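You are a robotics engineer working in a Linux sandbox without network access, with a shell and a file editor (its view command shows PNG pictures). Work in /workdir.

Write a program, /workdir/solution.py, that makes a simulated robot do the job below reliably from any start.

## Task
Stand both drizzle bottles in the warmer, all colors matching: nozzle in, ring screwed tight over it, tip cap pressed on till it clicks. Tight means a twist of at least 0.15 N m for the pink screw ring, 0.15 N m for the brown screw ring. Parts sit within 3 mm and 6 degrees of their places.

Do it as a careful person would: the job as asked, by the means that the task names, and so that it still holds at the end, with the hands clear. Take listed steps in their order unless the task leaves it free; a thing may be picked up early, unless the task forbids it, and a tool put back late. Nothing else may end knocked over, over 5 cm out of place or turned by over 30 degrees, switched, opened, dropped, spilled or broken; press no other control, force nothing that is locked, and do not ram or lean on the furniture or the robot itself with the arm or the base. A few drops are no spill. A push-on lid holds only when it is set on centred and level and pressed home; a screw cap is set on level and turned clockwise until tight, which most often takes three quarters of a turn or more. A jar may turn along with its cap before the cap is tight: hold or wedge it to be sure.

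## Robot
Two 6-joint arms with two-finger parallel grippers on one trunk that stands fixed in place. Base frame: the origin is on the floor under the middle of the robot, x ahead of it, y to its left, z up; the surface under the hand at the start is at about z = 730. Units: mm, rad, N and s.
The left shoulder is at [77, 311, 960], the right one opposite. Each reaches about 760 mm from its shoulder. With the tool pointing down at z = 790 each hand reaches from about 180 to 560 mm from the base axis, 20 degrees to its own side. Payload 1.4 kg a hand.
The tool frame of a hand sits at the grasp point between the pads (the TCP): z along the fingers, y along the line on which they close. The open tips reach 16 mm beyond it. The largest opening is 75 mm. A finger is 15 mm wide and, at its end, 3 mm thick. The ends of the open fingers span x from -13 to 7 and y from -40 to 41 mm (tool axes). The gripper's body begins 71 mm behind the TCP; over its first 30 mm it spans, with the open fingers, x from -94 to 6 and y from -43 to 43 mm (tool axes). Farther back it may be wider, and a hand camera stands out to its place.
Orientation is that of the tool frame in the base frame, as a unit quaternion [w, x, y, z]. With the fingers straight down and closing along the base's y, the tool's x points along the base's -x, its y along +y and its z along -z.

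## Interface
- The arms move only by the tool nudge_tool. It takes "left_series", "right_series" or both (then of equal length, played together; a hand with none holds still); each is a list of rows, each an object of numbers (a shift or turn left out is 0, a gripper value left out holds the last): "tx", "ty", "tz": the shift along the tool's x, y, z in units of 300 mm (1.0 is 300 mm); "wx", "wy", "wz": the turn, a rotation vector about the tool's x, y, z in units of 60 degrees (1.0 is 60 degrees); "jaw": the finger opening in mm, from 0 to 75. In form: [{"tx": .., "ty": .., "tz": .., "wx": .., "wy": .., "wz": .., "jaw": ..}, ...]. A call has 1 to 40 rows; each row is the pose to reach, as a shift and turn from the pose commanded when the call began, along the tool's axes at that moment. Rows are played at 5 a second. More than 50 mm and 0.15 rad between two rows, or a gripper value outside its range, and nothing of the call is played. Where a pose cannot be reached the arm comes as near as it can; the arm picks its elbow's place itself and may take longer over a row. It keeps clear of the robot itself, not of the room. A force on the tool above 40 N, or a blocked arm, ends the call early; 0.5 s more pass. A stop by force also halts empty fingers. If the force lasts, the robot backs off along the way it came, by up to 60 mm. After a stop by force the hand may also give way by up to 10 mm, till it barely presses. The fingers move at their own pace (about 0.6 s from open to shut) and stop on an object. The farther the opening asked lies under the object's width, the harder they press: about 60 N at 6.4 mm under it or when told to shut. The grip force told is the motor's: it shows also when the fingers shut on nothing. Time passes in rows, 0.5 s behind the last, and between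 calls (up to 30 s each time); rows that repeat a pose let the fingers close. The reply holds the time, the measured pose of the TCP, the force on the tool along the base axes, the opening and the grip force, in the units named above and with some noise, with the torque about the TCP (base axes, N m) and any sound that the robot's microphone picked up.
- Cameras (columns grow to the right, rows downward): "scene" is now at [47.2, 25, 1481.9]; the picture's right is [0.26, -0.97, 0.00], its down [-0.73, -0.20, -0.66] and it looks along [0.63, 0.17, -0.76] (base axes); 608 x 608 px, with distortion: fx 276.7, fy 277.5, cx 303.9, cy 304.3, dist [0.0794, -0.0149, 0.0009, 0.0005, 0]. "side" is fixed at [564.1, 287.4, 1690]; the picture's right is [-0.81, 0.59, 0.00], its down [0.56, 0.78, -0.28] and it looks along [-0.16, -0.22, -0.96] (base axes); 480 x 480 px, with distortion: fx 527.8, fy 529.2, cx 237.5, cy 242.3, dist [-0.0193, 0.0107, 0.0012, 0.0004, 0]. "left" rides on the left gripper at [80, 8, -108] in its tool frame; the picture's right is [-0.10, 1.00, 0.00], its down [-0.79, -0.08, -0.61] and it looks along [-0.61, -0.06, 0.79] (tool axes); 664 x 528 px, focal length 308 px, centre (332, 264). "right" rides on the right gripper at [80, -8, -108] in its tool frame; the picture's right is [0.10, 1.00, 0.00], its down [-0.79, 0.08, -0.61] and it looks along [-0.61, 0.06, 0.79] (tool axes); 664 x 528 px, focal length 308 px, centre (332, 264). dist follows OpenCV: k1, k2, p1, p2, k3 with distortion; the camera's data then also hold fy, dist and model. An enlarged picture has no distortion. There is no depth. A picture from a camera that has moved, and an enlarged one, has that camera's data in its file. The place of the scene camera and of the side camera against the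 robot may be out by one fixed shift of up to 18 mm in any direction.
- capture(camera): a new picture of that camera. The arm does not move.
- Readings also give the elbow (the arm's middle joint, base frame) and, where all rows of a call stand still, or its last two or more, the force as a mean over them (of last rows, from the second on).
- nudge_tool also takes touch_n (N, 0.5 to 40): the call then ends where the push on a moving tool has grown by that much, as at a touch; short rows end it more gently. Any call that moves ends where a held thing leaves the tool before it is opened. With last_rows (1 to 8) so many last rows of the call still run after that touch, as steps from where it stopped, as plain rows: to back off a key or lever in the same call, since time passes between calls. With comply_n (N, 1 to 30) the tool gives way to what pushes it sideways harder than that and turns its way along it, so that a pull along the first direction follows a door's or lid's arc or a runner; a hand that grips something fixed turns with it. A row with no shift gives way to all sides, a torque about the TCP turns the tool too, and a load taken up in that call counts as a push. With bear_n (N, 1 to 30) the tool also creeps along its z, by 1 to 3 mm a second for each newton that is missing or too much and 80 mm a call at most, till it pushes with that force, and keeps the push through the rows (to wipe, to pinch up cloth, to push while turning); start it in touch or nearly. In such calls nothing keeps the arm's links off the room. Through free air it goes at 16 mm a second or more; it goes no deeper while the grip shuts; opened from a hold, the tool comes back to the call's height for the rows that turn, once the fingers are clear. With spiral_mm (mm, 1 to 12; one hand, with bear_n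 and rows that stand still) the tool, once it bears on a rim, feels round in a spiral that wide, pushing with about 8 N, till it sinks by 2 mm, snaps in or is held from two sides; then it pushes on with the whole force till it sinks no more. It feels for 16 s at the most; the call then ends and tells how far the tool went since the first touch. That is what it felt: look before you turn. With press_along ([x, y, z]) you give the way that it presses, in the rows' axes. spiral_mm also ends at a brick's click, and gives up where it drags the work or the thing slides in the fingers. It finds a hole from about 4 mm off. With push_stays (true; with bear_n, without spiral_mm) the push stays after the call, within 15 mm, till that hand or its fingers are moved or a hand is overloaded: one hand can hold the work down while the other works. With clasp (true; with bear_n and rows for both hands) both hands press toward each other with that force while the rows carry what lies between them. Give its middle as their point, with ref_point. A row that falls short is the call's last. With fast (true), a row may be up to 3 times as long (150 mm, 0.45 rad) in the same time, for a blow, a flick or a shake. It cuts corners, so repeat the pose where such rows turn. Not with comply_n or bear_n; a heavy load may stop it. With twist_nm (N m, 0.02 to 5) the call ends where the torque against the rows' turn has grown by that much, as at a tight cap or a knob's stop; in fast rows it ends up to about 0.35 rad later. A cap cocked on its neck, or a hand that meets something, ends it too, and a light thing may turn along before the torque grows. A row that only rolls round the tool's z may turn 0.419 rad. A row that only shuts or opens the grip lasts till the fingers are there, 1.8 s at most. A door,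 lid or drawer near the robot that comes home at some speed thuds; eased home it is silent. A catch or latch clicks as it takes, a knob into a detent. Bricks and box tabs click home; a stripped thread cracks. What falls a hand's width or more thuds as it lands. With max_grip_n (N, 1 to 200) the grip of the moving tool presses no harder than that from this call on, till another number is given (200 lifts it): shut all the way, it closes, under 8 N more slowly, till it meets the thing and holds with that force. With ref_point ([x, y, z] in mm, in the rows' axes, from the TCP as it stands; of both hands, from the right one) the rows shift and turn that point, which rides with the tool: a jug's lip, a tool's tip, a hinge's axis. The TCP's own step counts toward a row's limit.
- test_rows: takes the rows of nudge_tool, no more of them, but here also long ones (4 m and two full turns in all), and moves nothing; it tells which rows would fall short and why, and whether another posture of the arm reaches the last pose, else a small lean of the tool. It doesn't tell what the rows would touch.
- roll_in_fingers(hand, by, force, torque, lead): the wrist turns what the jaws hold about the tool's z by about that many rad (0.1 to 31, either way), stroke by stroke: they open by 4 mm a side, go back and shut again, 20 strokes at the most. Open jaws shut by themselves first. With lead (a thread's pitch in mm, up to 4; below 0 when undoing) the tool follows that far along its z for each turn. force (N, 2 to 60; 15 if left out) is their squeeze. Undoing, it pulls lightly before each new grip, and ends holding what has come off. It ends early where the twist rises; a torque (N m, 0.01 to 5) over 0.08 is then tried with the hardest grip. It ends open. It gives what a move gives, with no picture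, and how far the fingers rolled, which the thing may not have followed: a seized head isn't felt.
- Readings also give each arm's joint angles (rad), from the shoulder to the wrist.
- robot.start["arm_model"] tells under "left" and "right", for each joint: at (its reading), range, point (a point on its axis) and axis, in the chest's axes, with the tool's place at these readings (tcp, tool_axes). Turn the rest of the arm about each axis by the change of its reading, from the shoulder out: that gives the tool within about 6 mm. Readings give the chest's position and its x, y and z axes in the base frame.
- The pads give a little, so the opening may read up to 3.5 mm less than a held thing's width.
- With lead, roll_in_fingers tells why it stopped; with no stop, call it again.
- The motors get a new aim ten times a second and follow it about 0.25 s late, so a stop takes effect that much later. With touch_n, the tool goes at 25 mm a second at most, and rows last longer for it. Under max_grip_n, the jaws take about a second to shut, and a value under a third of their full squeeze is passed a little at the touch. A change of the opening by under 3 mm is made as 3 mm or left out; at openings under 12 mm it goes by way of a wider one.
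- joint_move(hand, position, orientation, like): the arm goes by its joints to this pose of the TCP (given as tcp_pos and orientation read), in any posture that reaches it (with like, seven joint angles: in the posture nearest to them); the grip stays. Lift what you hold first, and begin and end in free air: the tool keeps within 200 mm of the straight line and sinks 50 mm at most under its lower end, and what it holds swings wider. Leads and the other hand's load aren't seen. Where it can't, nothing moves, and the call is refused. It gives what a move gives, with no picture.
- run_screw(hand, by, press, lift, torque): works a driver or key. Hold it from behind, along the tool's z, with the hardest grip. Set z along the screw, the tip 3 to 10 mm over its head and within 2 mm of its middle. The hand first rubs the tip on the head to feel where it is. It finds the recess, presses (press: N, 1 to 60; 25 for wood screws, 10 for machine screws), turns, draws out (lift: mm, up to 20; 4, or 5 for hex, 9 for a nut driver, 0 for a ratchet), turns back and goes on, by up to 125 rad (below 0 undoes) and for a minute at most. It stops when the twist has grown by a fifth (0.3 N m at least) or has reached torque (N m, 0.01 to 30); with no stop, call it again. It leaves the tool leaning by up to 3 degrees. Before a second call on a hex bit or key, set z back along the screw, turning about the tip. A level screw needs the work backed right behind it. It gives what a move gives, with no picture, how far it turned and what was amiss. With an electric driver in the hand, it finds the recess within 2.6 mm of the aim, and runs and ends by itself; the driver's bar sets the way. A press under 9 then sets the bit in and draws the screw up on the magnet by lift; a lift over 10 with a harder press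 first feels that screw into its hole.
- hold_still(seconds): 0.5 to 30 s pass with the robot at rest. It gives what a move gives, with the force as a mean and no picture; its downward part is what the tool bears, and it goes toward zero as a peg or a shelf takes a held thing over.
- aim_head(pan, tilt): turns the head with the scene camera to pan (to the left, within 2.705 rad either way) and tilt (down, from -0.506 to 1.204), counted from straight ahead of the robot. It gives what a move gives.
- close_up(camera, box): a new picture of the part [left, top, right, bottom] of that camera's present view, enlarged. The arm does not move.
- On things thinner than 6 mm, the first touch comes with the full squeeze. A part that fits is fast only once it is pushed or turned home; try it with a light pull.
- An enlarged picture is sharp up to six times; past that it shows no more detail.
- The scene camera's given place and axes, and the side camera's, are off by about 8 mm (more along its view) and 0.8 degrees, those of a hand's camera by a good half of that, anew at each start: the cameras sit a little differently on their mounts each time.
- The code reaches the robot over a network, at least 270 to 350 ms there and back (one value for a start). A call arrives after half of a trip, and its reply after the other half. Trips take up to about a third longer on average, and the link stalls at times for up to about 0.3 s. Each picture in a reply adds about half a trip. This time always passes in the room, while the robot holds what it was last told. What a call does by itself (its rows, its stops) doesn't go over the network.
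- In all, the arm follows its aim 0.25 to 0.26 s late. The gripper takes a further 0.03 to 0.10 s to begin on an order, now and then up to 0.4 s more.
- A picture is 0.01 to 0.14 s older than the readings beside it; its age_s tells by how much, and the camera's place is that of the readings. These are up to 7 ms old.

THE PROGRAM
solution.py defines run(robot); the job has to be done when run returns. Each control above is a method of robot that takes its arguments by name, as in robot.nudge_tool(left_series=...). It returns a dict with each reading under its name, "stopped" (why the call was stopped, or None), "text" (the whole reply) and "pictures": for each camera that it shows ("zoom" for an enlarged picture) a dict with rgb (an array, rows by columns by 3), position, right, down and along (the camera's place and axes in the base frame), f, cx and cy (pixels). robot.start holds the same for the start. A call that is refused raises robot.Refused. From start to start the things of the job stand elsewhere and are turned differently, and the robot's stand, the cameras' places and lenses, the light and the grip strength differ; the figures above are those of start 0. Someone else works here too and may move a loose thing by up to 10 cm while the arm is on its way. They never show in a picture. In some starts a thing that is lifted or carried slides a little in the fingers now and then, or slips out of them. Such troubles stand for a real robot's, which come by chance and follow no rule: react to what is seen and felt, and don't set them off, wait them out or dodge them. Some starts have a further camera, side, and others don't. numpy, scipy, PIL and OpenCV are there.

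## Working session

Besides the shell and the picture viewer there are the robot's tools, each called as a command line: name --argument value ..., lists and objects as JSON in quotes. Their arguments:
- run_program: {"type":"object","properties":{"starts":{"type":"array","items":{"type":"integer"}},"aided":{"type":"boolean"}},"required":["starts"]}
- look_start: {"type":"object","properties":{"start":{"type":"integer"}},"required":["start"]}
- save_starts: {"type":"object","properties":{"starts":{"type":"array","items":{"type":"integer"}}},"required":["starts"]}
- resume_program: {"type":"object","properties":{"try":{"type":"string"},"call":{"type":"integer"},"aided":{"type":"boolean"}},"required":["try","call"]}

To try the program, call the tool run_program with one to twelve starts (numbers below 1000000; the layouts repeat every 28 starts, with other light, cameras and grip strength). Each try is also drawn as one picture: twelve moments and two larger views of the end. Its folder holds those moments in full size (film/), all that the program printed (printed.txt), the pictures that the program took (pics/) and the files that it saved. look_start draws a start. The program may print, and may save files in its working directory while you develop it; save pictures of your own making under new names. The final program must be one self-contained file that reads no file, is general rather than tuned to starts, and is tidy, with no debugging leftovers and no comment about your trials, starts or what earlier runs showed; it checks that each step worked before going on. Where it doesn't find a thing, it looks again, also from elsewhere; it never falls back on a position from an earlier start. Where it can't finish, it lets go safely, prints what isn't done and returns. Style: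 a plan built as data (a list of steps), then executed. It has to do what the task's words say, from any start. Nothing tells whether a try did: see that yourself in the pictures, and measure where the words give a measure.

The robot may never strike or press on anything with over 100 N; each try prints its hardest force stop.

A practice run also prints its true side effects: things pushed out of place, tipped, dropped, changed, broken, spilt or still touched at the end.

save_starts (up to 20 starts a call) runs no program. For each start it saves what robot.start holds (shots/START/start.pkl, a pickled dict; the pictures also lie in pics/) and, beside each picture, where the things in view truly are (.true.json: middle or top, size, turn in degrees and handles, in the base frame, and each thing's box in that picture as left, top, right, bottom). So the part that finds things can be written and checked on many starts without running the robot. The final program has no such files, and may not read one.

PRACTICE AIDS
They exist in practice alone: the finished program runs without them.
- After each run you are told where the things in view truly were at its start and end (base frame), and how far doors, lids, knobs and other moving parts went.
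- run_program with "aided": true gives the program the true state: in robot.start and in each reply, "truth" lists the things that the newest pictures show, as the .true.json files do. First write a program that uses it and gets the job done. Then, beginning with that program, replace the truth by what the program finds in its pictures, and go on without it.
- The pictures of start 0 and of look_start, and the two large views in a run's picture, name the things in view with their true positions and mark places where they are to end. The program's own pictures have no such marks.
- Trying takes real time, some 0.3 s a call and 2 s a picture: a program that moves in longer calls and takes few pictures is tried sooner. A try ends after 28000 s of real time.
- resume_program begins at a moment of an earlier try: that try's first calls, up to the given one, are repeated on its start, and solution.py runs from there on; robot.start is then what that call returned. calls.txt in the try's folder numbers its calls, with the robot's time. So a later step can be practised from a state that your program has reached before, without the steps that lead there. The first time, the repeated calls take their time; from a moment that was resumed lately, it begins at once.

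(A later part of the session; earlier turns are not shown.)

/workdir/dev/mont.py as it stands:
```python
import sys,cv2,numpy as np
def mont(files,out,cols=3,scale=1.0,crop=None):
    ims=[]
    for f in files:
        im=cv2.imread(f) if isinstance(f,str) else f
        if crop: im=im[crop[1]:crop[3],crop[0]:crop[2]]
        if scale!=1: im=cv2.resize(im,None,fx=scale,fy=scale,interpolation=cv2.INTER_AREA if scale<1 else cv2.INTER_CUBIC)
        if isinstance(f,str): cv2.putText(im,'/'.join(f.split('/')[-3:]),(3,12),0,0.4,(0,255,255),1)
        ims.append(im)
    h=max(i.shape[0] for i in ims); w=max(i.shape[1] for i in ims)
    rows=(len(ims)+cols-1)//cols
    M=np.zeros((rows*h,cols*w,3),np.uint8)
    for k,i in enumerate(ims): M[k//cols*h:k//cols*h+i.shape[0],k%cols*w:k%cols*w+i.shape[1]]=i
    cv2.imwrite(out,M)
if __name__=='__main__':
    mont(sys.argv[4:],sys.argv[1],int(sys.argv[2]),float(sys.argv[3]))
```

View /workdir/dev/m1.png

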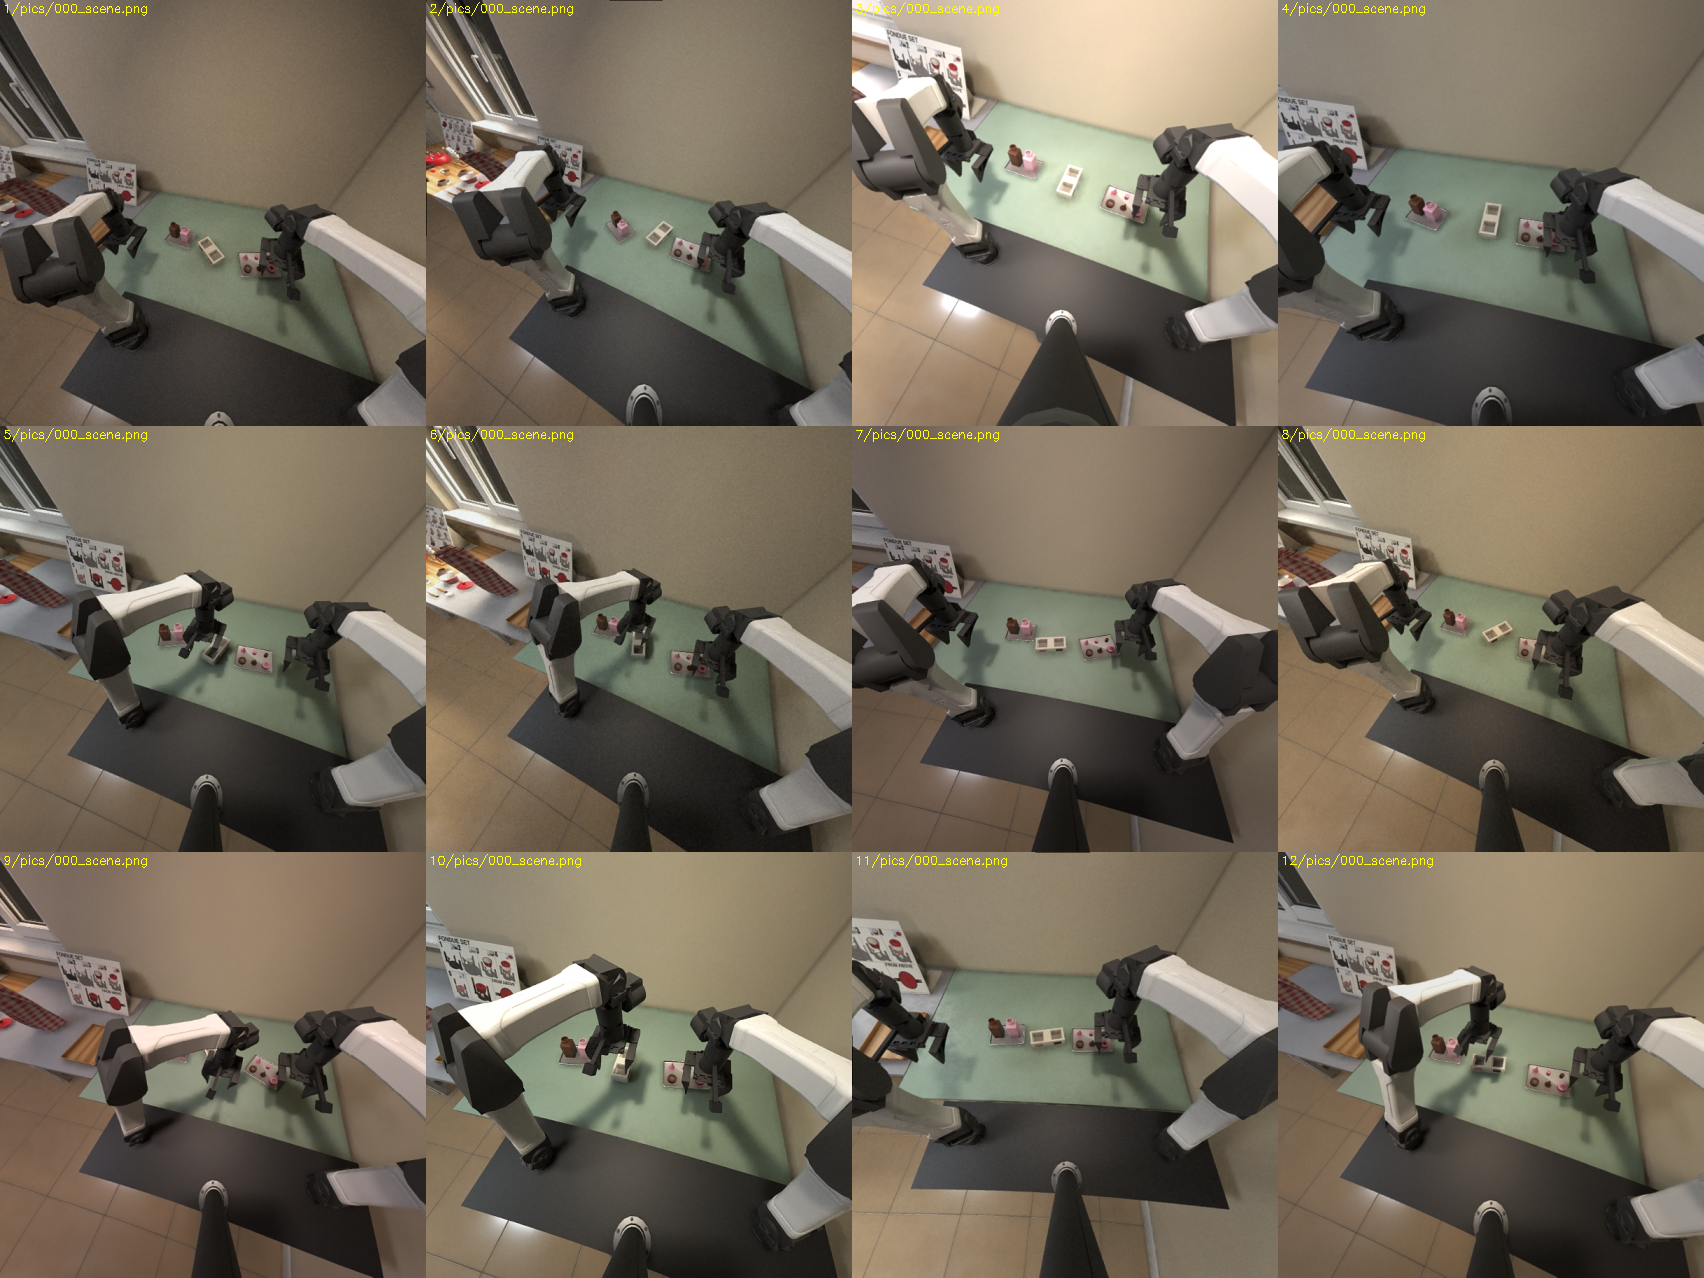

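View /workdir/dev/m2.png

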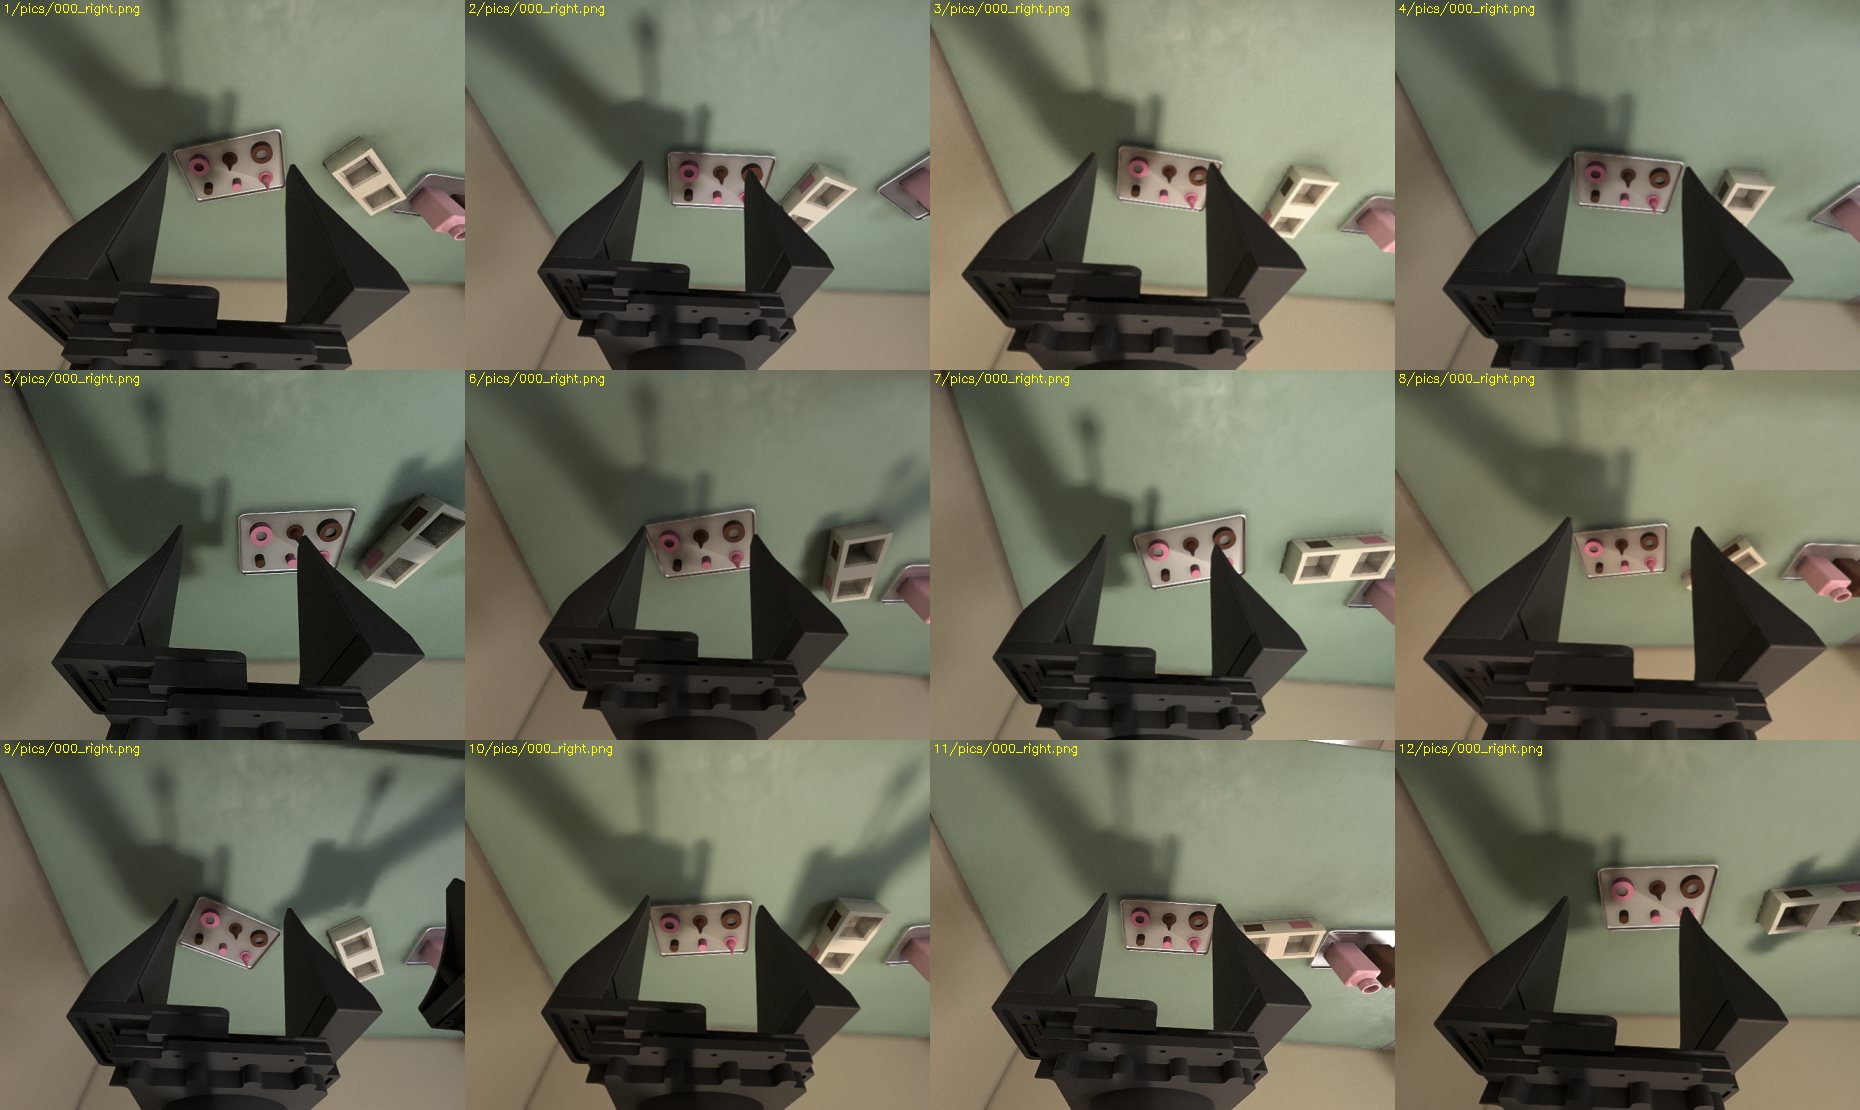

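View /workdir/dev/m3.png

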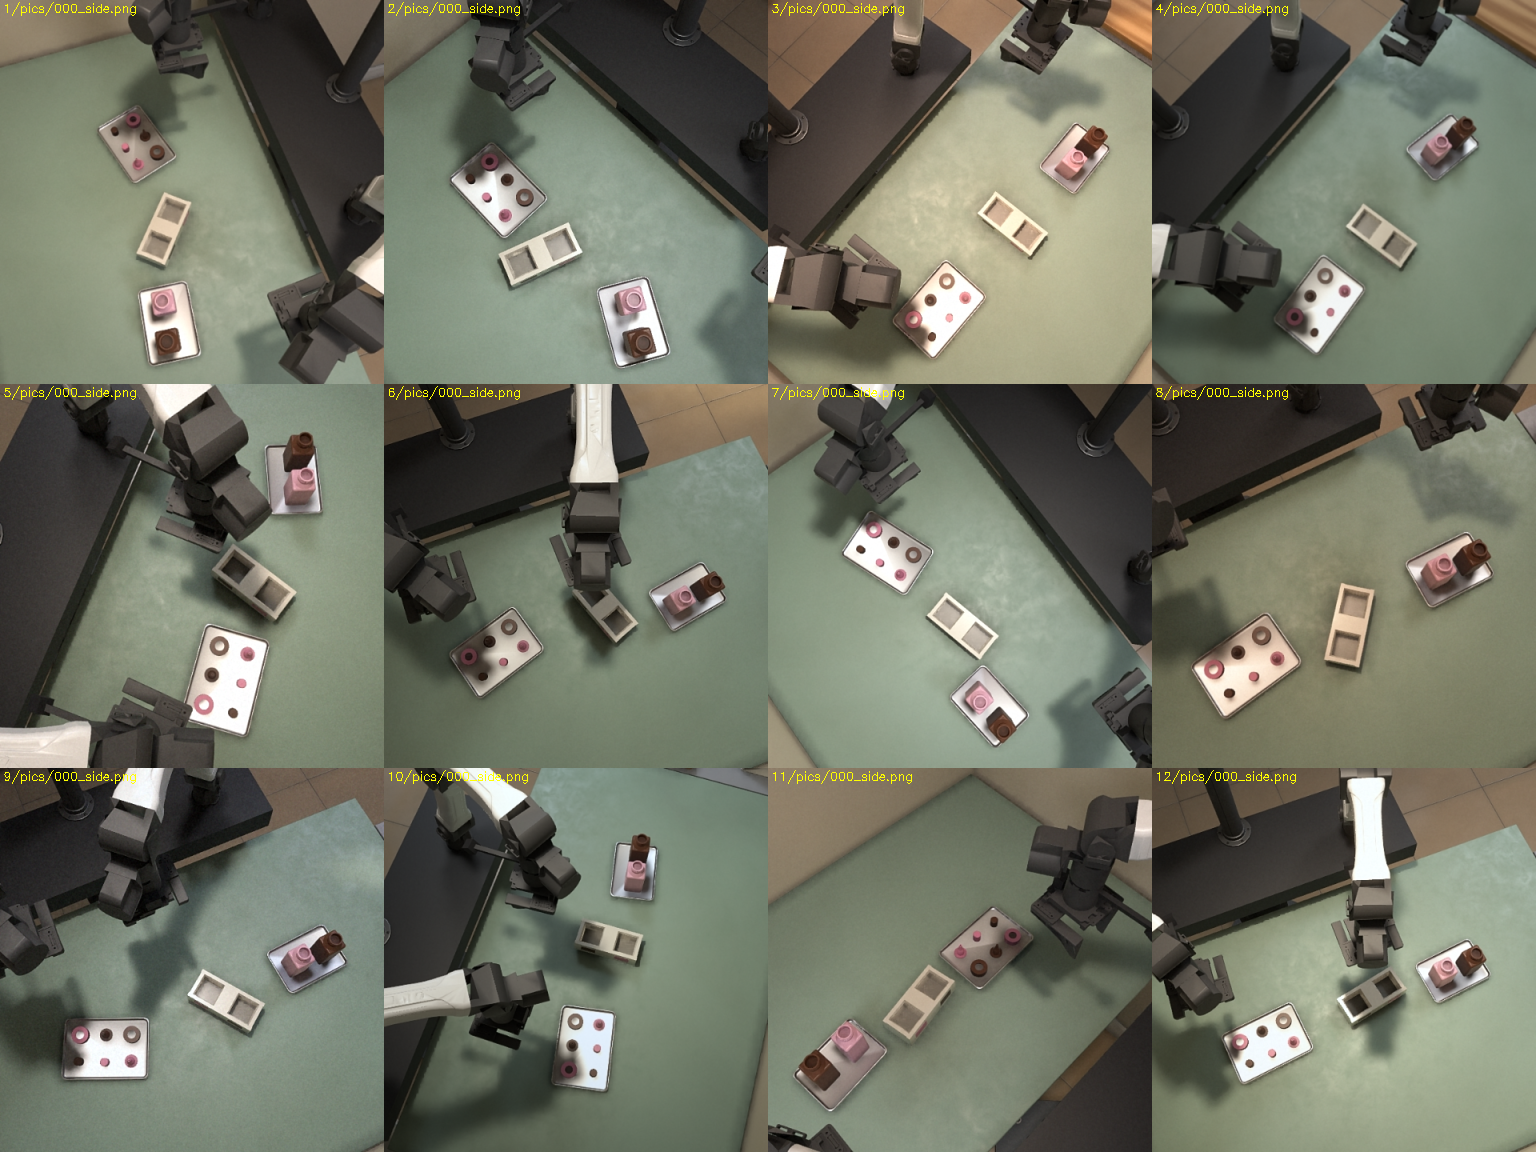

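```bash
cd /workdir; cat > solution.py <<'E'
import numpy as np, cv2, os, sys, pickle, time
from scipy.spatial.transform import Rotation as Rot

def R_of(q): return Rot.from_quat([q[1],q[2],q[3],q[0]]).as_matrix()
DOWN=np.diag([-1.,1,-1])
def yawed(a): return Rot.from_euler('z',a,degrees=True).as_matrix()@DOWN

def run(robot):
    print(os.getcwd(), sys.version, os.listdir('.'), os.path.exists('/workdir/dev'))
    print([a for a in dir(robot)])
    s=robot.start
    cmd={h:[np.array(s[h+'_tcp_pos']),R_of(s[h+'_orientation'])] for h in('left','right')}
    def move(h,p,R,jaw=None,**kw):
        p0,R0=cmd[h]
        d=R0.T@(np.array(p,float)-p0); w=Rot.from_matrix(R0.T@R).as_rotvec()
        n=max(1,int(np.ceil(max(np.linalg.norm(d)/35,np.linalg.norm(w)/0.13))))
        rows=[]
        for i in list(range(1,n+1))+[n,n]:
            a=d*i/n/300; b=w*i/n/(np.pi/3)
            r=dict(tx=a[0],ty=a[1],tz=a[2],wx=b[0],wy=b[1],wz=b[2])
            if jaw is not None: r['jaw']=jaw
            rows.append({k:float(v) for k,v in r.items()})
        t=time.time()
        r=robot.nudge_tool(**{h+'_series':rows},**kw)
        cmd[h]=[np.array(p,float),R]
        print('MOVE',h,p,time.time()-t,list(r.get('pictures',{})),r['text'],[k for k in r],sep='\n')
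        return r
    T={t['name']:t for t in s['truth']} if isinstance(s['truth'],list) else s['truth']
    print(T)
    t=time.time(); r=robot.close_up(camera='side',box=[80,140,240,300]); print(time.time()-t, r['text'], {k:(v.shape if k=='rgb' else v) for k,v in r['pictures']['zoom'].items()})
    r=robot.close_up(camera='side',box=[180,250,320,390])
    r=robot.close_up(camera='scene',box=[190,300,330,400])
    move('right',[480,-90,900],DOWN)
    t=time.time(); r=robot.capture(camera='right'); print(time.time()-t,r['text'])
    move('right',[480,-90,830],DOWN)
    robot.capture(camera='right')
    t=time.time(); r=robot.close_up(camera='right',box=[232,150,432,310]); print(time.time()-t, r['text'], {k:(v.shape if k=='rgb' else v) for k,v in r['pictures']['zoom'].items()})
    move('right',[400,-90,800],DOWN)
    robot.capture(camera='right')
    robot.close_up(camera='right',box=[182,220,482,420])
    move('right',[400,-90,900],DOWN)
    move('left',[440,380,900],DOWN)
    robot.capture(camera='left')
    robot.close_up(camera='left',box=[182,170,482,400])
    move('left',[440,170,900],DOWN)
    move('left',[440,170,820],DOWN)
    robot.capture(camera='left')
    robot.close_up(camera='left',box=[182,170,482,400])
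    move('left',[440,170,900],DOWN)
E
```

```text
(no output)
```

run_program --starts '[0]' --aided true

```text
start 0: the program ran to its end; ended at 22 s after 20 calls; force stops 0; side effects: none; picture: runs/004_start0/film.png
truly, at the start (base frame, mm): bottle warmer middle [487.0, 169.0, 752.0], turned 123.0 degrees; pink drizzle bottle middle [505.0, 345.0, 788.0], turned -54.0 degrees; pink nozzle middle [538.0, -27.0, 755.0], turned 92.0 degrees; brown drizzle bottle middle [461.0, 412.0, 788.0], turned -54.0 degrees; brown nozzle middle [481.0, -90.0, 755.0], turned 92.0 degrees; pink screw ring middle [483.0, -150.0, 742.0], turned 92.0 degrees; pink tip cap middle [543.0, -87.0, 745.0], turned 92.0 degrees; brown screw ring middle [478.0, -30.0, 742.0], turned 92.0 degrees; brown tip cap middle [543.0, -147.0, 745.0], turned 92.0 degrees; nozzle tray middle [511.0, -89.0, 735.0], turned -88.0 degrees; bottle tray middle [481.0, 377.0, 735.0], turned -54.0 degrees
truly, at the end (base frame, mm): bottle warmer middle [487.0, 169.0, 752.0], turned 123.0 degrees; pink drizzle bottle middle [505.0, 345.0, 788.0], turned -54.0 degrees; pink nozzle middle [538.0, -27.0, 755.0], turned 92.0 degrees; brown drizzle bottle middle [461.0, 412.0, 788.0], turned -54.0 degrees; brown nozzle middle [481.0, -90.0, 755.0], turned 92.0 degrees; pink screw ring middle [483.0, -150.0, 742.0], turned 92.0 degrees; pink tip cap middle [543.0, -87.0, 745.0], turned 92.0 degrees; brown screw ring middle [478.0, -30.0, 742.0], turned 92.0 degrees; brown tip cap middle [543.0, -147.0, 745.0], turned 92.0 degrees; nozzle tray middle [511.0, -89.0, 735.0], turned -88.0 degrees; bottle tray middle [481.0, 377.0, 735.0], turned -54.0 degrees

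left_joint angles: [0.307, 0.768, 0.0, 1.37, 0.993, 1.567, 0.302]
left_elbow: [254.1, 238.9, 1149.9]
right_tcp_pos: [388.8, -90.7, 895.3]
right_orientation: [-0.008, -0.003, 1.0, 0.001]
right_ft_force: [0.3, 0.0, -0.6]
right_mean force: [-0.05, -0.36, -1.2]
right_moment: [0.0, -0.02, 0.0]
right_opening: 75.0
right_grasp_force: 0.1
right_joint angles: [0.508, 0.654, 0.0, 1.293, 1.206, 1.56, 0.503]
right_elbow: [217.9, -212.2, 1169.1]
left joints allow a turn about the tool's z of: [2.443, -1.745]
chest position: [-0.0, 0.0, 959.8]
chest axes: [[1.0, 0.0, 0.0], [0.0, 1.0, 0.0], [0.0, 0.0, 1.0]]
head pan, tilt: [0.262, 0.857]
['stopped', 'text', 'clock', 'left_tcp_pos', 'left_orientation', 'left_ft_force', 'left_mean force', 'left_moment', 'left_opening', 'left_grasp_force', 'left_joint angles', 'left_elbow', 'right_tcp_pos', 'right_orientation', 'right_ft_force', 'right_mean force', 'right_moment', 'right_opening', 'right_grasp_force', 'right_joint angles', 'right_elbow', "left joints allow a turn about the tool's z of", 'chest position', 'chest axes', 'head pan, tilt', 'truth', 'pictures']
MOVE
left
[440, 170, 900]
1.459414005279541
[]
clock: 21.8
left_tcp_pos: [434.5, 167.7, 892.0]
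left_orientation: [-0.01, 0.002, 1.0, 0.001]
left_ft_force: [0.0, 0.3, -1.3]
left_mean force: [-0.22, -0.14, -0.6]
left_moment: [0.01, -0.03, -0.03]
left_opening: 75.0
left_grasp_force: 0.0
left_joint angles: [0.305, 0.714, 0.0, 1.21, 1.237, 1.567, 0.302]
left_elbow: [243.8, 242.0, 1160.1]
right_tcp_pos: [388.9, -90.6, 895.6]
right_orientation: [-0.008, -0.003, 1.0, 0.002]
right_ft_force: [0.7, -0.8, -0.5]
right_mean force: [0.07, -0.18, -1.12]
right_moment: [0.04, -0.02, 0.0]
right_opening: 75.0
right_grasp_force: 0.1
right_joint angles: [0.508, 0.654, 0.0, 1.293, 1.206, 1.56, 0.503]
right_elbow: [217.8, -211.9, 1170.0]
left joints allow a turn about the tool's z of: [2.443, -1.745]
chest position: [-0.0, 0.0, 959.8]
chest axes: [[1.0, 0.0, 0.0], [0.0, 1.0, 0.0], [0.0, 0.0, 1.0]]
head pan, tilt: [0.262, 0.857]
['stopped', 'text', 'clock', 'left_tcp_pos', 'left_orientation', 'left_ft_force', 'left_mean force', 'left_moment', 'left_opening', 'left_grasp_force', 'left_joint angles', 'left_elbow', 'right_tcp_pos', 'right_orientation', 'right_ft_force', 'right_mean force', 'right_moment', 'right_opening', 'right_grasp_force', 'right_joint angles', 'right_elbow', "left joints allow a turn about the tool's z of", 'chest position', 'chest axes', 'head pan, tilt', 'truth', 'pictures']
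```

```bash
cd /workdir; ls -R runs/004_start0; head -c 7000 runs/004_start0/printed.txt; cat runs/004_start0/calls.txt | cut -c1-200; grep -A8 MOVE runs/004_start0/printed.txt | grep -v orient| head -0; grep -E "^\[[0-9]+, |tcp_pos" runs/004_start0/printed.txt
```

```text
runs/004_start0:
calls.txt
film
film.png
pics
printed.txt
solution.py

runs/004_start0/film:
00_0s.png
01_0s.png
02_5s.png
03_5s.png
04_5s.png
05_11s.png
06_11s.png
07_17s.png
08_17s.png
09_17s.png
10_22s.png
11_22s.png

runs/004_start0/pics:
000_left.json
000_left.png
000_right.json
000_right.png
000_scene.json
000_scene.png
000_side.json
000_side.png
001_zoom.json
001_zoom.png
002_zoom.json
002_zoom.png
003_zoom.json
003_zoom.png
005_right.json
005_right.png
008_right.json
008_right.png
009_zoom.json
009_zoom.png
011_right.json
011_right.png
012_zoom.json
012_zoom.png
016_left.json
016_left.png
017_zoom.json
017_zoom.png
021_left.json
021_left.png
022_zoom.json
022_zoom.png
/workdir/runs/004_start0 3.13.15 (main, Aug  5 2026, 12:25:43) [GCC 15.3.0] ['.link', 'solution.py', 'printed.txt', 'pics'] True
['Refused', '__class__', '__delattr__', '__dict__', '__dir__', '__doc__', '__eq__', '__firstlineno__', '__format__', '__ge__', '__getattr__', '__getattribute__', '__getstate__', '__gt__', '__hash__', '__init__', '__init_subclass__', '__le__', '__lt__', '__module__', '__ne__', '__new__', '__reduce__', '__reduce_ex__', '__repr__', '__setattr__', '__sizeof__', '__static_attributes__', '__str__', '__subclasshook__', '__weakref__', '_answer', '_n', 'start']
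{'bottle warmer': {'name': 'bottle warmer', 'centre': [487.0, 169.0, 752.0], 'size': [164.0, 74.0, 45.0], 'yaw': 123.0, 'tilt': 0, 'foot_top_z': [730.0, 775.0]}, 'pink drizzle bottle': {'name': 'pink drizzle bottle', 'centre': [505.0, 345.0, 788.0], 'size': [48.0, 48.0, 108.0], 'yaw': -54.0, 'tilt': 0, 'foot_top_z': [734.0, 842.0]}, 'pink nozzle': {'name': 'pink nozzle', 'centre': [538.0, -27.0, 755.0], 'size': [30.0, 30.0, 43.0], 'yaw': 92.0, 'tilt': 0, 'foot_top_z': [734.0, 777.0]}, 'brown drizzle bottle': {'name': 'brown drizzle bottle', 'centre': [461.0, 412.0, 788.0], 'size': [48.0, 48.0, 108.0], 'yaw': -54.0, 'tilt': 0, 'foot_top_z': [734.0, 842.0]}, 'brown nozzle': {'name': 'brown nozzle', 'centre': [481.0, -90.0, 755.0], 'size': [30.0, 30.0, 43.0], 'yaw': 92.0, 'tilt': 0, 'foot_top_z': [734.0, 777.0]}, 'pink screw ring': {'name': 'pink screw ring', 'centre': [483.0, -150.0, 742.0], 'size': [39.0, 39.0, 16.0], 'yaw': 92.0, 'tilt': 0, 'foot_top_z': [734.0, 750.0]}, 'pink tip cap': {'name': 'pink tip cap', 'centre': [543.0, -87.0, 745.0], 'size': [19.0, 19.0, 22.0], 'yaw': 92.0, 'tilt': 0, 'foot_top_z': [734.0, 755.0]}, 'brown screw ring': {'name': 'brown screw ring', 'centre': [478.0, -30.0, 742.0], 'size': [39.0, 39.0, 16.0], 'yaw': 92.0, 'tilt': 0, 'foot_top_z': [734.0, 750.0]}, 'brown tip cap': {'name': 'brown tip cap', 'centre': [543.0, -147.0, 745.0], 'size': [19.0, 19.0, 22.0], 'yaw': 92.0, 'tilt': 0, 'foot_top_z': [734.0, 755.0]}, 'nozzle tray': {'name': 'nozzle tray', 'centre': [511.0, -89.0, 735.0], 'size': [200.0, 140.0, 11.0], 'yaw': -88.0, 'tilt': 0, 'foot_top_z': [730.0, 741.0]}, 'bottle tray': {'name': 'bottle tray', 'centre': [481.0, 377.0, 735.0], 'size': [170.0, 120.0, 11.0], 'yaw': -54.0, 'tilt': 0, 'foot_top_z': [730.0, 741.0]}}
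1.2930197715759277 2.99 times; it has an f, cx and cy of its own {'position': array([ 564.1,  287.4, 1690. ]), 'right': array([-0.8098,  0.5867,  0.    ]), 'down': array([ 0.564 ,  0.7786, -0.2751]), 'along': array([-0.1614, -0.2228, -0.9614]), 'f': 1578.2, 'cx': 472.3, 'cy': 306.9, 'age_s': 0.029, 'rgb': (480, 480, 3)}
MOVE
right
[480, -90, 900]
1.8744096755981445
[]
clock: 3.3
left_tcp_pos: [262.4, 461.7, 998.0]
left_orientation: [-0.003, -0.002, 1.0, 0.01]
left_ft_force: [0.6, 0.6, -0.4]
left_moment: [-0.02, 0.0, 0.02]
left_opening: 75.0
left_grasp_force: 0.1
left_joint angles: [-0.571, 0.08, 0.0, 1.672, 1.384, 1.592, -0.567]
left_elbow: [95.0, 322.1, 1222.9]
right_tcp_pos: [465.3, -88.7, 908.7]
right_orientation: [0.003, 0.002, 1.0, 0.007]
right_ft_force: [-2.7, -0.8, -0.1]
right_moment: [0.03, 0.0, -0.05]
right_opening: 75.0
right_grasp_force: 0.1
right_joint angles: [0.436, 1.044, 0.0, 0.543, 1.545, 1.56, 0.44]
right_elbow: [285.1, -195.2, 1093.1]
right hand out of reach, approached as far as the arm can: row 5 (row 5: joint 4 at its end (1 is at the shoulder); short by 12.0 mm and 0.0 rad)
right joints allow a turn about the tool's z of: [1.571, -0.175]
chest position: [-0.0, 0.0, 959.8]
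chest axes: [[1.0, 0.0, 0.0], [0.0, 1.0, 0.0], [0.0, 0.0, 1.0]]
head pan, tilt: [0.262, 0.857]
['stopped', 'text', 'clock', 'left_tcp_pos', 'left_orientation', 'left_ft_force', 'left_moment', 'left_opening', 'left_grasp_force', 'left_joint angles', 'left_elbow', 'right_tcp_pos', 'right_orientation', 'right_ft_force', 'right_moment', 'right_opening', 'right_grasp_force', 'right_joint angles', 'right_elbow', 'right hand out of reach, approached as far as the arm can', "right joints allow a turn about the tool's z of", 'chest position', 'chest axes', 'head pan, tilt', 'truth', 'pictures']
1.2440814971923828 taken
MOVE
right
[480, -90, 830]
1.1376643180847168
[]
clock: 5.3
left_tcp_pos: [262.4, 461.7, 998.0]
left_orientation: [-0.003, -0.002, 1.0, 0.01]
left_ft_force: [-0.1, 0.4, 0.5]
left_mean force: [0.09, -0.21, 0.17]
left_moment: [0.02, -0.01, 0.02]
left_opening: 75.0
left_grasp_force: 0.1
left_joint angles: [-0.571, 0.08, 0.0, 1.672, 1.384, 1.592, -0.567]
left_elbow: [95.0, 322.1, 1222.9]
right_tcp_pos: [464.4, -89.0, 839.9]
right_orientation: [-0.001, 0.002, 1.0, 0.004]
right_ft_force: [-2.1, -0.6, 0.0]
right_mean force: [-1.88, -0.53, 0.03]
right_moment: [0.01, 0.01, -0.01]
right_opening: 75.0
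right_grasp_force: 0.1
right_joint angles: [0.436, 1.011, 0.0, 0.881, 1.248, 1.562, 0.44]
right_elbow: [281.2, -197.0, 1100.0]
right joints allow a turn about the tool's z of: [1.571, -2.618]
chest position: [-0.0, 0.0, 959.8]
chest axes: [[1.0, 0.0, 0.0], [0.0, 1.0, 0.0], [0.0, 0.0, 1.0]]
head pan, tilt: [0.262, 0.857]
['stopped', 'text', 'clock', 'left_tcp_pos', 'left_orientation', 'left_ft_force', 'left_mean force', 'left_moment', 'left_opening', 'left_grasp_force', 'left_joint angles', 'left_elbow', 'right_tcp_pos', 'right_orientation', 'right_ft_force', 'right_mean force', 'right_moment', 'right_opening', 'right_grasp_force', 'right_joint angles', 'right_elbow', "right joints allow a turn about the tool's z of", 'chest position', 'chest axes', 'head pan, tilt', 'truth', 'pictures']
1.1014361381530762 3.30 times; it has an f, cx and cy of its own {'position': array([386. , -98.1, 948. ]), 'right': array([-0.0934,  0.9956,  0.0102]), 'down': array([0.7883, 0.0676, 0.6115]), 'along': array([ 0.6081,  0.0652, -0.7911]), 'f': 1015.0, 'cx': 332.0, 'cy': 376.2, 'age_s': 0.041, 'rgb': (528, 664, 3)}
MOVE
right
[400, -90, 800]
1.0730552673339844
[]
clock: 8.2
left_tcp_pos: [262.4, 461.7, 998.0]
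left_orientation: [-0.003, -0.002, 1.0, 0.01]
left_ft_force: [0.1, -0.2, 0.3]
left_mean force: [-0.15, 0.09, 0.02]
left_moment: [0.03, -0.01, 0.01]
left_opening: 75.0
left_grasp_force: 0.1
left_joint angles: [-0.571, 0.08, 0.0, 1.672, 1.384, 1.592, -0.567]
left_elbow: [95.0, 322.1, 1222.9]
right_tcp_pos: [388.6, -91.0, 798.5]
right_orientation: [-0.009, -0.004, 1.0, 0.001]
right_ft_force: [2.0, 1.0, 0.3]
right_mean force: [2.57, 0.91, -0.78]
right_moment: [0.01, 0.02, 0.05]
right_opening: 75.0
right_grasp_force: 0.1
right_joint angles: [0.508, 0.773, 0.0, 1.494, 0.888, 1.56, 0.501]
right_elbow: [239.0, -201.0, 1149.2]
right joints allow a turn about the tool's z of: [1.571, -2.618]
chest position: [-0.0, 0.0, 959.8]
chest axes: [[1.0, 0.0, 0.0], [0.0, 1.0, 0.0], [0.0, 0.0, 1.0]]
head pan, tilt: [0.262, 0.857]
['stopped', 'text', 'clock', 'left_tcp_pos', 'left_orientation', 'left_ft_force', 'left_mean force', 'left_moment', 'left_opening', 'left_grasp_force', 'left_joint angle1 0.2 s close_up
2 0.7 s close_up
3 1.2 s close_up
4 3.3 s nudge_tool
5 3.6 s capture
6 5.3 s nudge_tool
7 5.7 s capture
8 6.2 s close_up
9 8.2 s nudge_tool
10 8.5 s capture
11 9.0 s close_up
12 11.0 s nudge_tool
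13 13.7 s nudge_tool
14 14.0 s capture
15 14.5 s close_up
16 17.1 s nudge_tool
17 19.0 s nudge_tool
18 19.3 s capture
19 19.8 s close_up
20 21.8 s nudge_tool
[480, -90, 900]
left_tcp_pos: [262.4, 461.7, 998.0]
right_tcp_pos: [465.3, -88.7, 908.7]
['stopped', 'text', 'clock', 'left_tcp_pos', 'left_orientation', 'left_ft_force', 'left_moment', 'left_opening', 'left_grasp_force', 'left_joint angles', 'left_elbow', 'right_tcp_pos', 'right_orientation', 'right_ft_force', 'right_moment', 'right_opening', 'right_grasp_force', 'right_joint angles', 'right_elbow', 'right hand out of reach, approached as far as the arm can', "right joints allow a turn about the tool's z of", 'chest position', 'chest axes', 'head pan, tilt', 'truth', 'pictures']
[480, -90, 830]
left_tcp_pos: [262.4, 461.7, 998.0]
right_tcp_pos: [464.4, -89.0, 839.9]
['stopped', 'text', 'clock', 'left_tcp_pos', 'left_orientation', 'left_ft_force', 'left_mean force', 'left_moment', 'left_opening', 'left_grasp_force', 'left_joint angles', 'left_elbow', 'right_tcp_pos', 'right_orientation', 'right_ft_force', 'right_mean force', 'right_moment', 'right_opening', 'right_grasp_force', 'right_joint angles', 'right_elbow', "right joints allow a turn about the tool's z of", 'chest position', 'chest axes', 'head pan, tilt', 'truth', 'pictures']
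[400, -90, 800]
left_tcp_pos: [262.4, 461.7, 998.0]
right_tcp_pos: [388.6, -91.0, 798.5]
['stopped', 'text', 'clock', 'left_tcp_pos', 'left_orientation', 'left_ft_force', 'left_mean force', 'left_moment', 'left_opening', 'left_grasp_force', 'left_joint angles', 'left_elbow', 'right_tcp_pos', 'right_orientation', 'right_ft_force', 'right_mean force', 'right_moment', 'right_opening', 'right_grasp_force', 'right_joint angles', 'right_elbow', "right joints allow a turn about the tool's z of", 'chest position', 'chest axes', 'head pan, tilt', 'truth', 'pictures']
[400, -90, 900]
left_tcp_pos: [262.4, 461.7, 998.0]
right_tcp_pos: [388.3, -91.6, 894.9]
['stopped', 'text', 'clock', 'left_tcp_pos', 'left_orientation', 'left_ft_force', 'left_mean force', 'left_moment', 'left_opening', 'left_grasp_force', 'left_joint angles', 'left_elbow', 'right_tcp_pos', 'right_orientation', 'right_ft_force', 'right_mean force', 'right_moment', 'right_opening', 'right_grasp_force', 'right_joint angles', 'right_elbow', "right joints allow a turn about the tool's z of", 'chest position', 'chest axes', 'head pan, tilt', 'truth', 'pictures']
[440, 380, 900]
left_tcp_pos: [438.4, 382.7, 902.1]
right_tcp_pos: [388.4, -91.4, 895.1]
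['stopped', 'text', 'clock', 'left_tcp_pos', 'left_orientation', 'left_ft_force', 'left_mean force', 'left_moment', 'left_opening', 'left_grasp_force', 'left_joint angles', 'left_elbow', 'right_tcp_pos', 'right_orientation', 'right_ft_force', 'right_mean force', 'right_moment', 'right_opening', 'right_grasp_force', 'right_joint angles', 'right_elbow', "left joints allow a turn about the tool's z of", 'chest position', 'chest axes', 'head pan, tilt', 'truth', 'pictures']
[440, 170, 900]
left_tcp_pos: [439.0, 166.7, 903.6]
right_tcp_pos: [388.8, -90.9, 895.2]
['stopped', 'text', 'clock', 'left_tcp_pos', 'left_orientation', 'left_ft_force', 'left_mean force', 'left_moment', 'left_opening', 'left_grasp_force', 'left_joint angles', 'left_elbow', 'right_tcp_pos', 'right_orientation', 'right_ft_force', 'right_mean force', 'right_moment', 'right_opening', 'right_grasp_force', 'right_joint angles', 'right_elbow', "left joints allow a turn about the tool's z of", 'chest position', 'chest axes', 'head pan, tilt', 'truth', 'pictures']
[440, 170, 820]
left_tcp_pos: [440.0, 165.6, 828.3]
right_tcp_pos: [388.8, -90.7, 895.3]
['stopped', 'text', 'clock', 'left_tcp_pos', 'left_orientation', 'left_ft_force', 'left_mean force', 'left_moment', 'left_opening', 'left_grasp_force', 'left_joint angles', 'left_elbow', 'right_tcp_pos', 'right_orientation', 'right_ft_force', 'right_mean force', 'right_moment', 'right_opening', 'right_grasp_force', 'right_joint angles', 'right_elbow', "left joints allow a turn about the tool's z of", 'chest position', 'chest axes', 'head pan, tilt', 'truth', 'pictures']
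[440, 170, 900]
left_tcp_pos: [434.5, 167.7, 892.0]
right_tcp_pos: [388.9, -90.6, 895.6]
['stopped', 'text', 'clock', 'left_tcp_pos', 'left_orientation', 'left_ft_force', 'left_mean force', 'left_moment', 'left_opening', 'left_grasp_force', 'left_joint angles', 'left_elbow', 'right_tcp_pos', 'right_orientation', 'right_ft_force', 'right_mean force', 'right_moment', 'right_opening', 'right_grasp_force', 'right_joint angles', 'right_elbow', "left joints allow a turn about the tool's z of", 'chest position', 'chest axes', 'head pan, tilt', 'truth', 'pictures']
```

View /workdir/runs/004_start0/film.png

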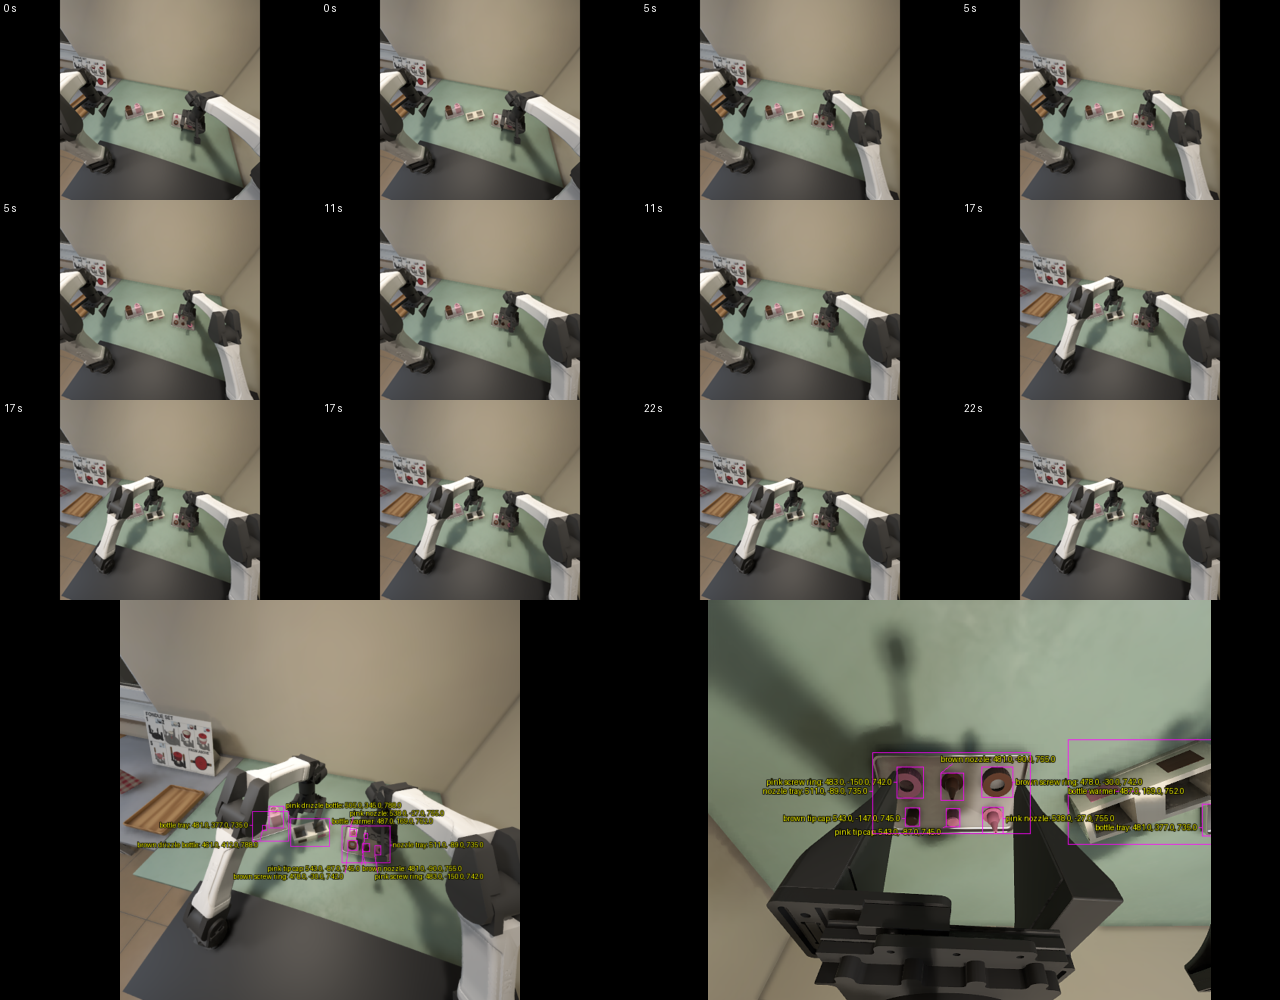

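```bash
cd /workdir; python3 dev/mont.py dev/m1.png 3 1.0 runs/004_start0/pics/{001,002,003}_zoom.png;  python3 dev/mont.py dev/m2.png 2 1.3 runs/004_start0/pics/{008_right,009_zoom,011_right,012_zoom}.png; python3 dev/mont.py dev/m3.png 2 1.3 runs/004_start0/pics/{016_left,017_zoom,021_left,022_zoom}.png
```

```text
(no output)
```

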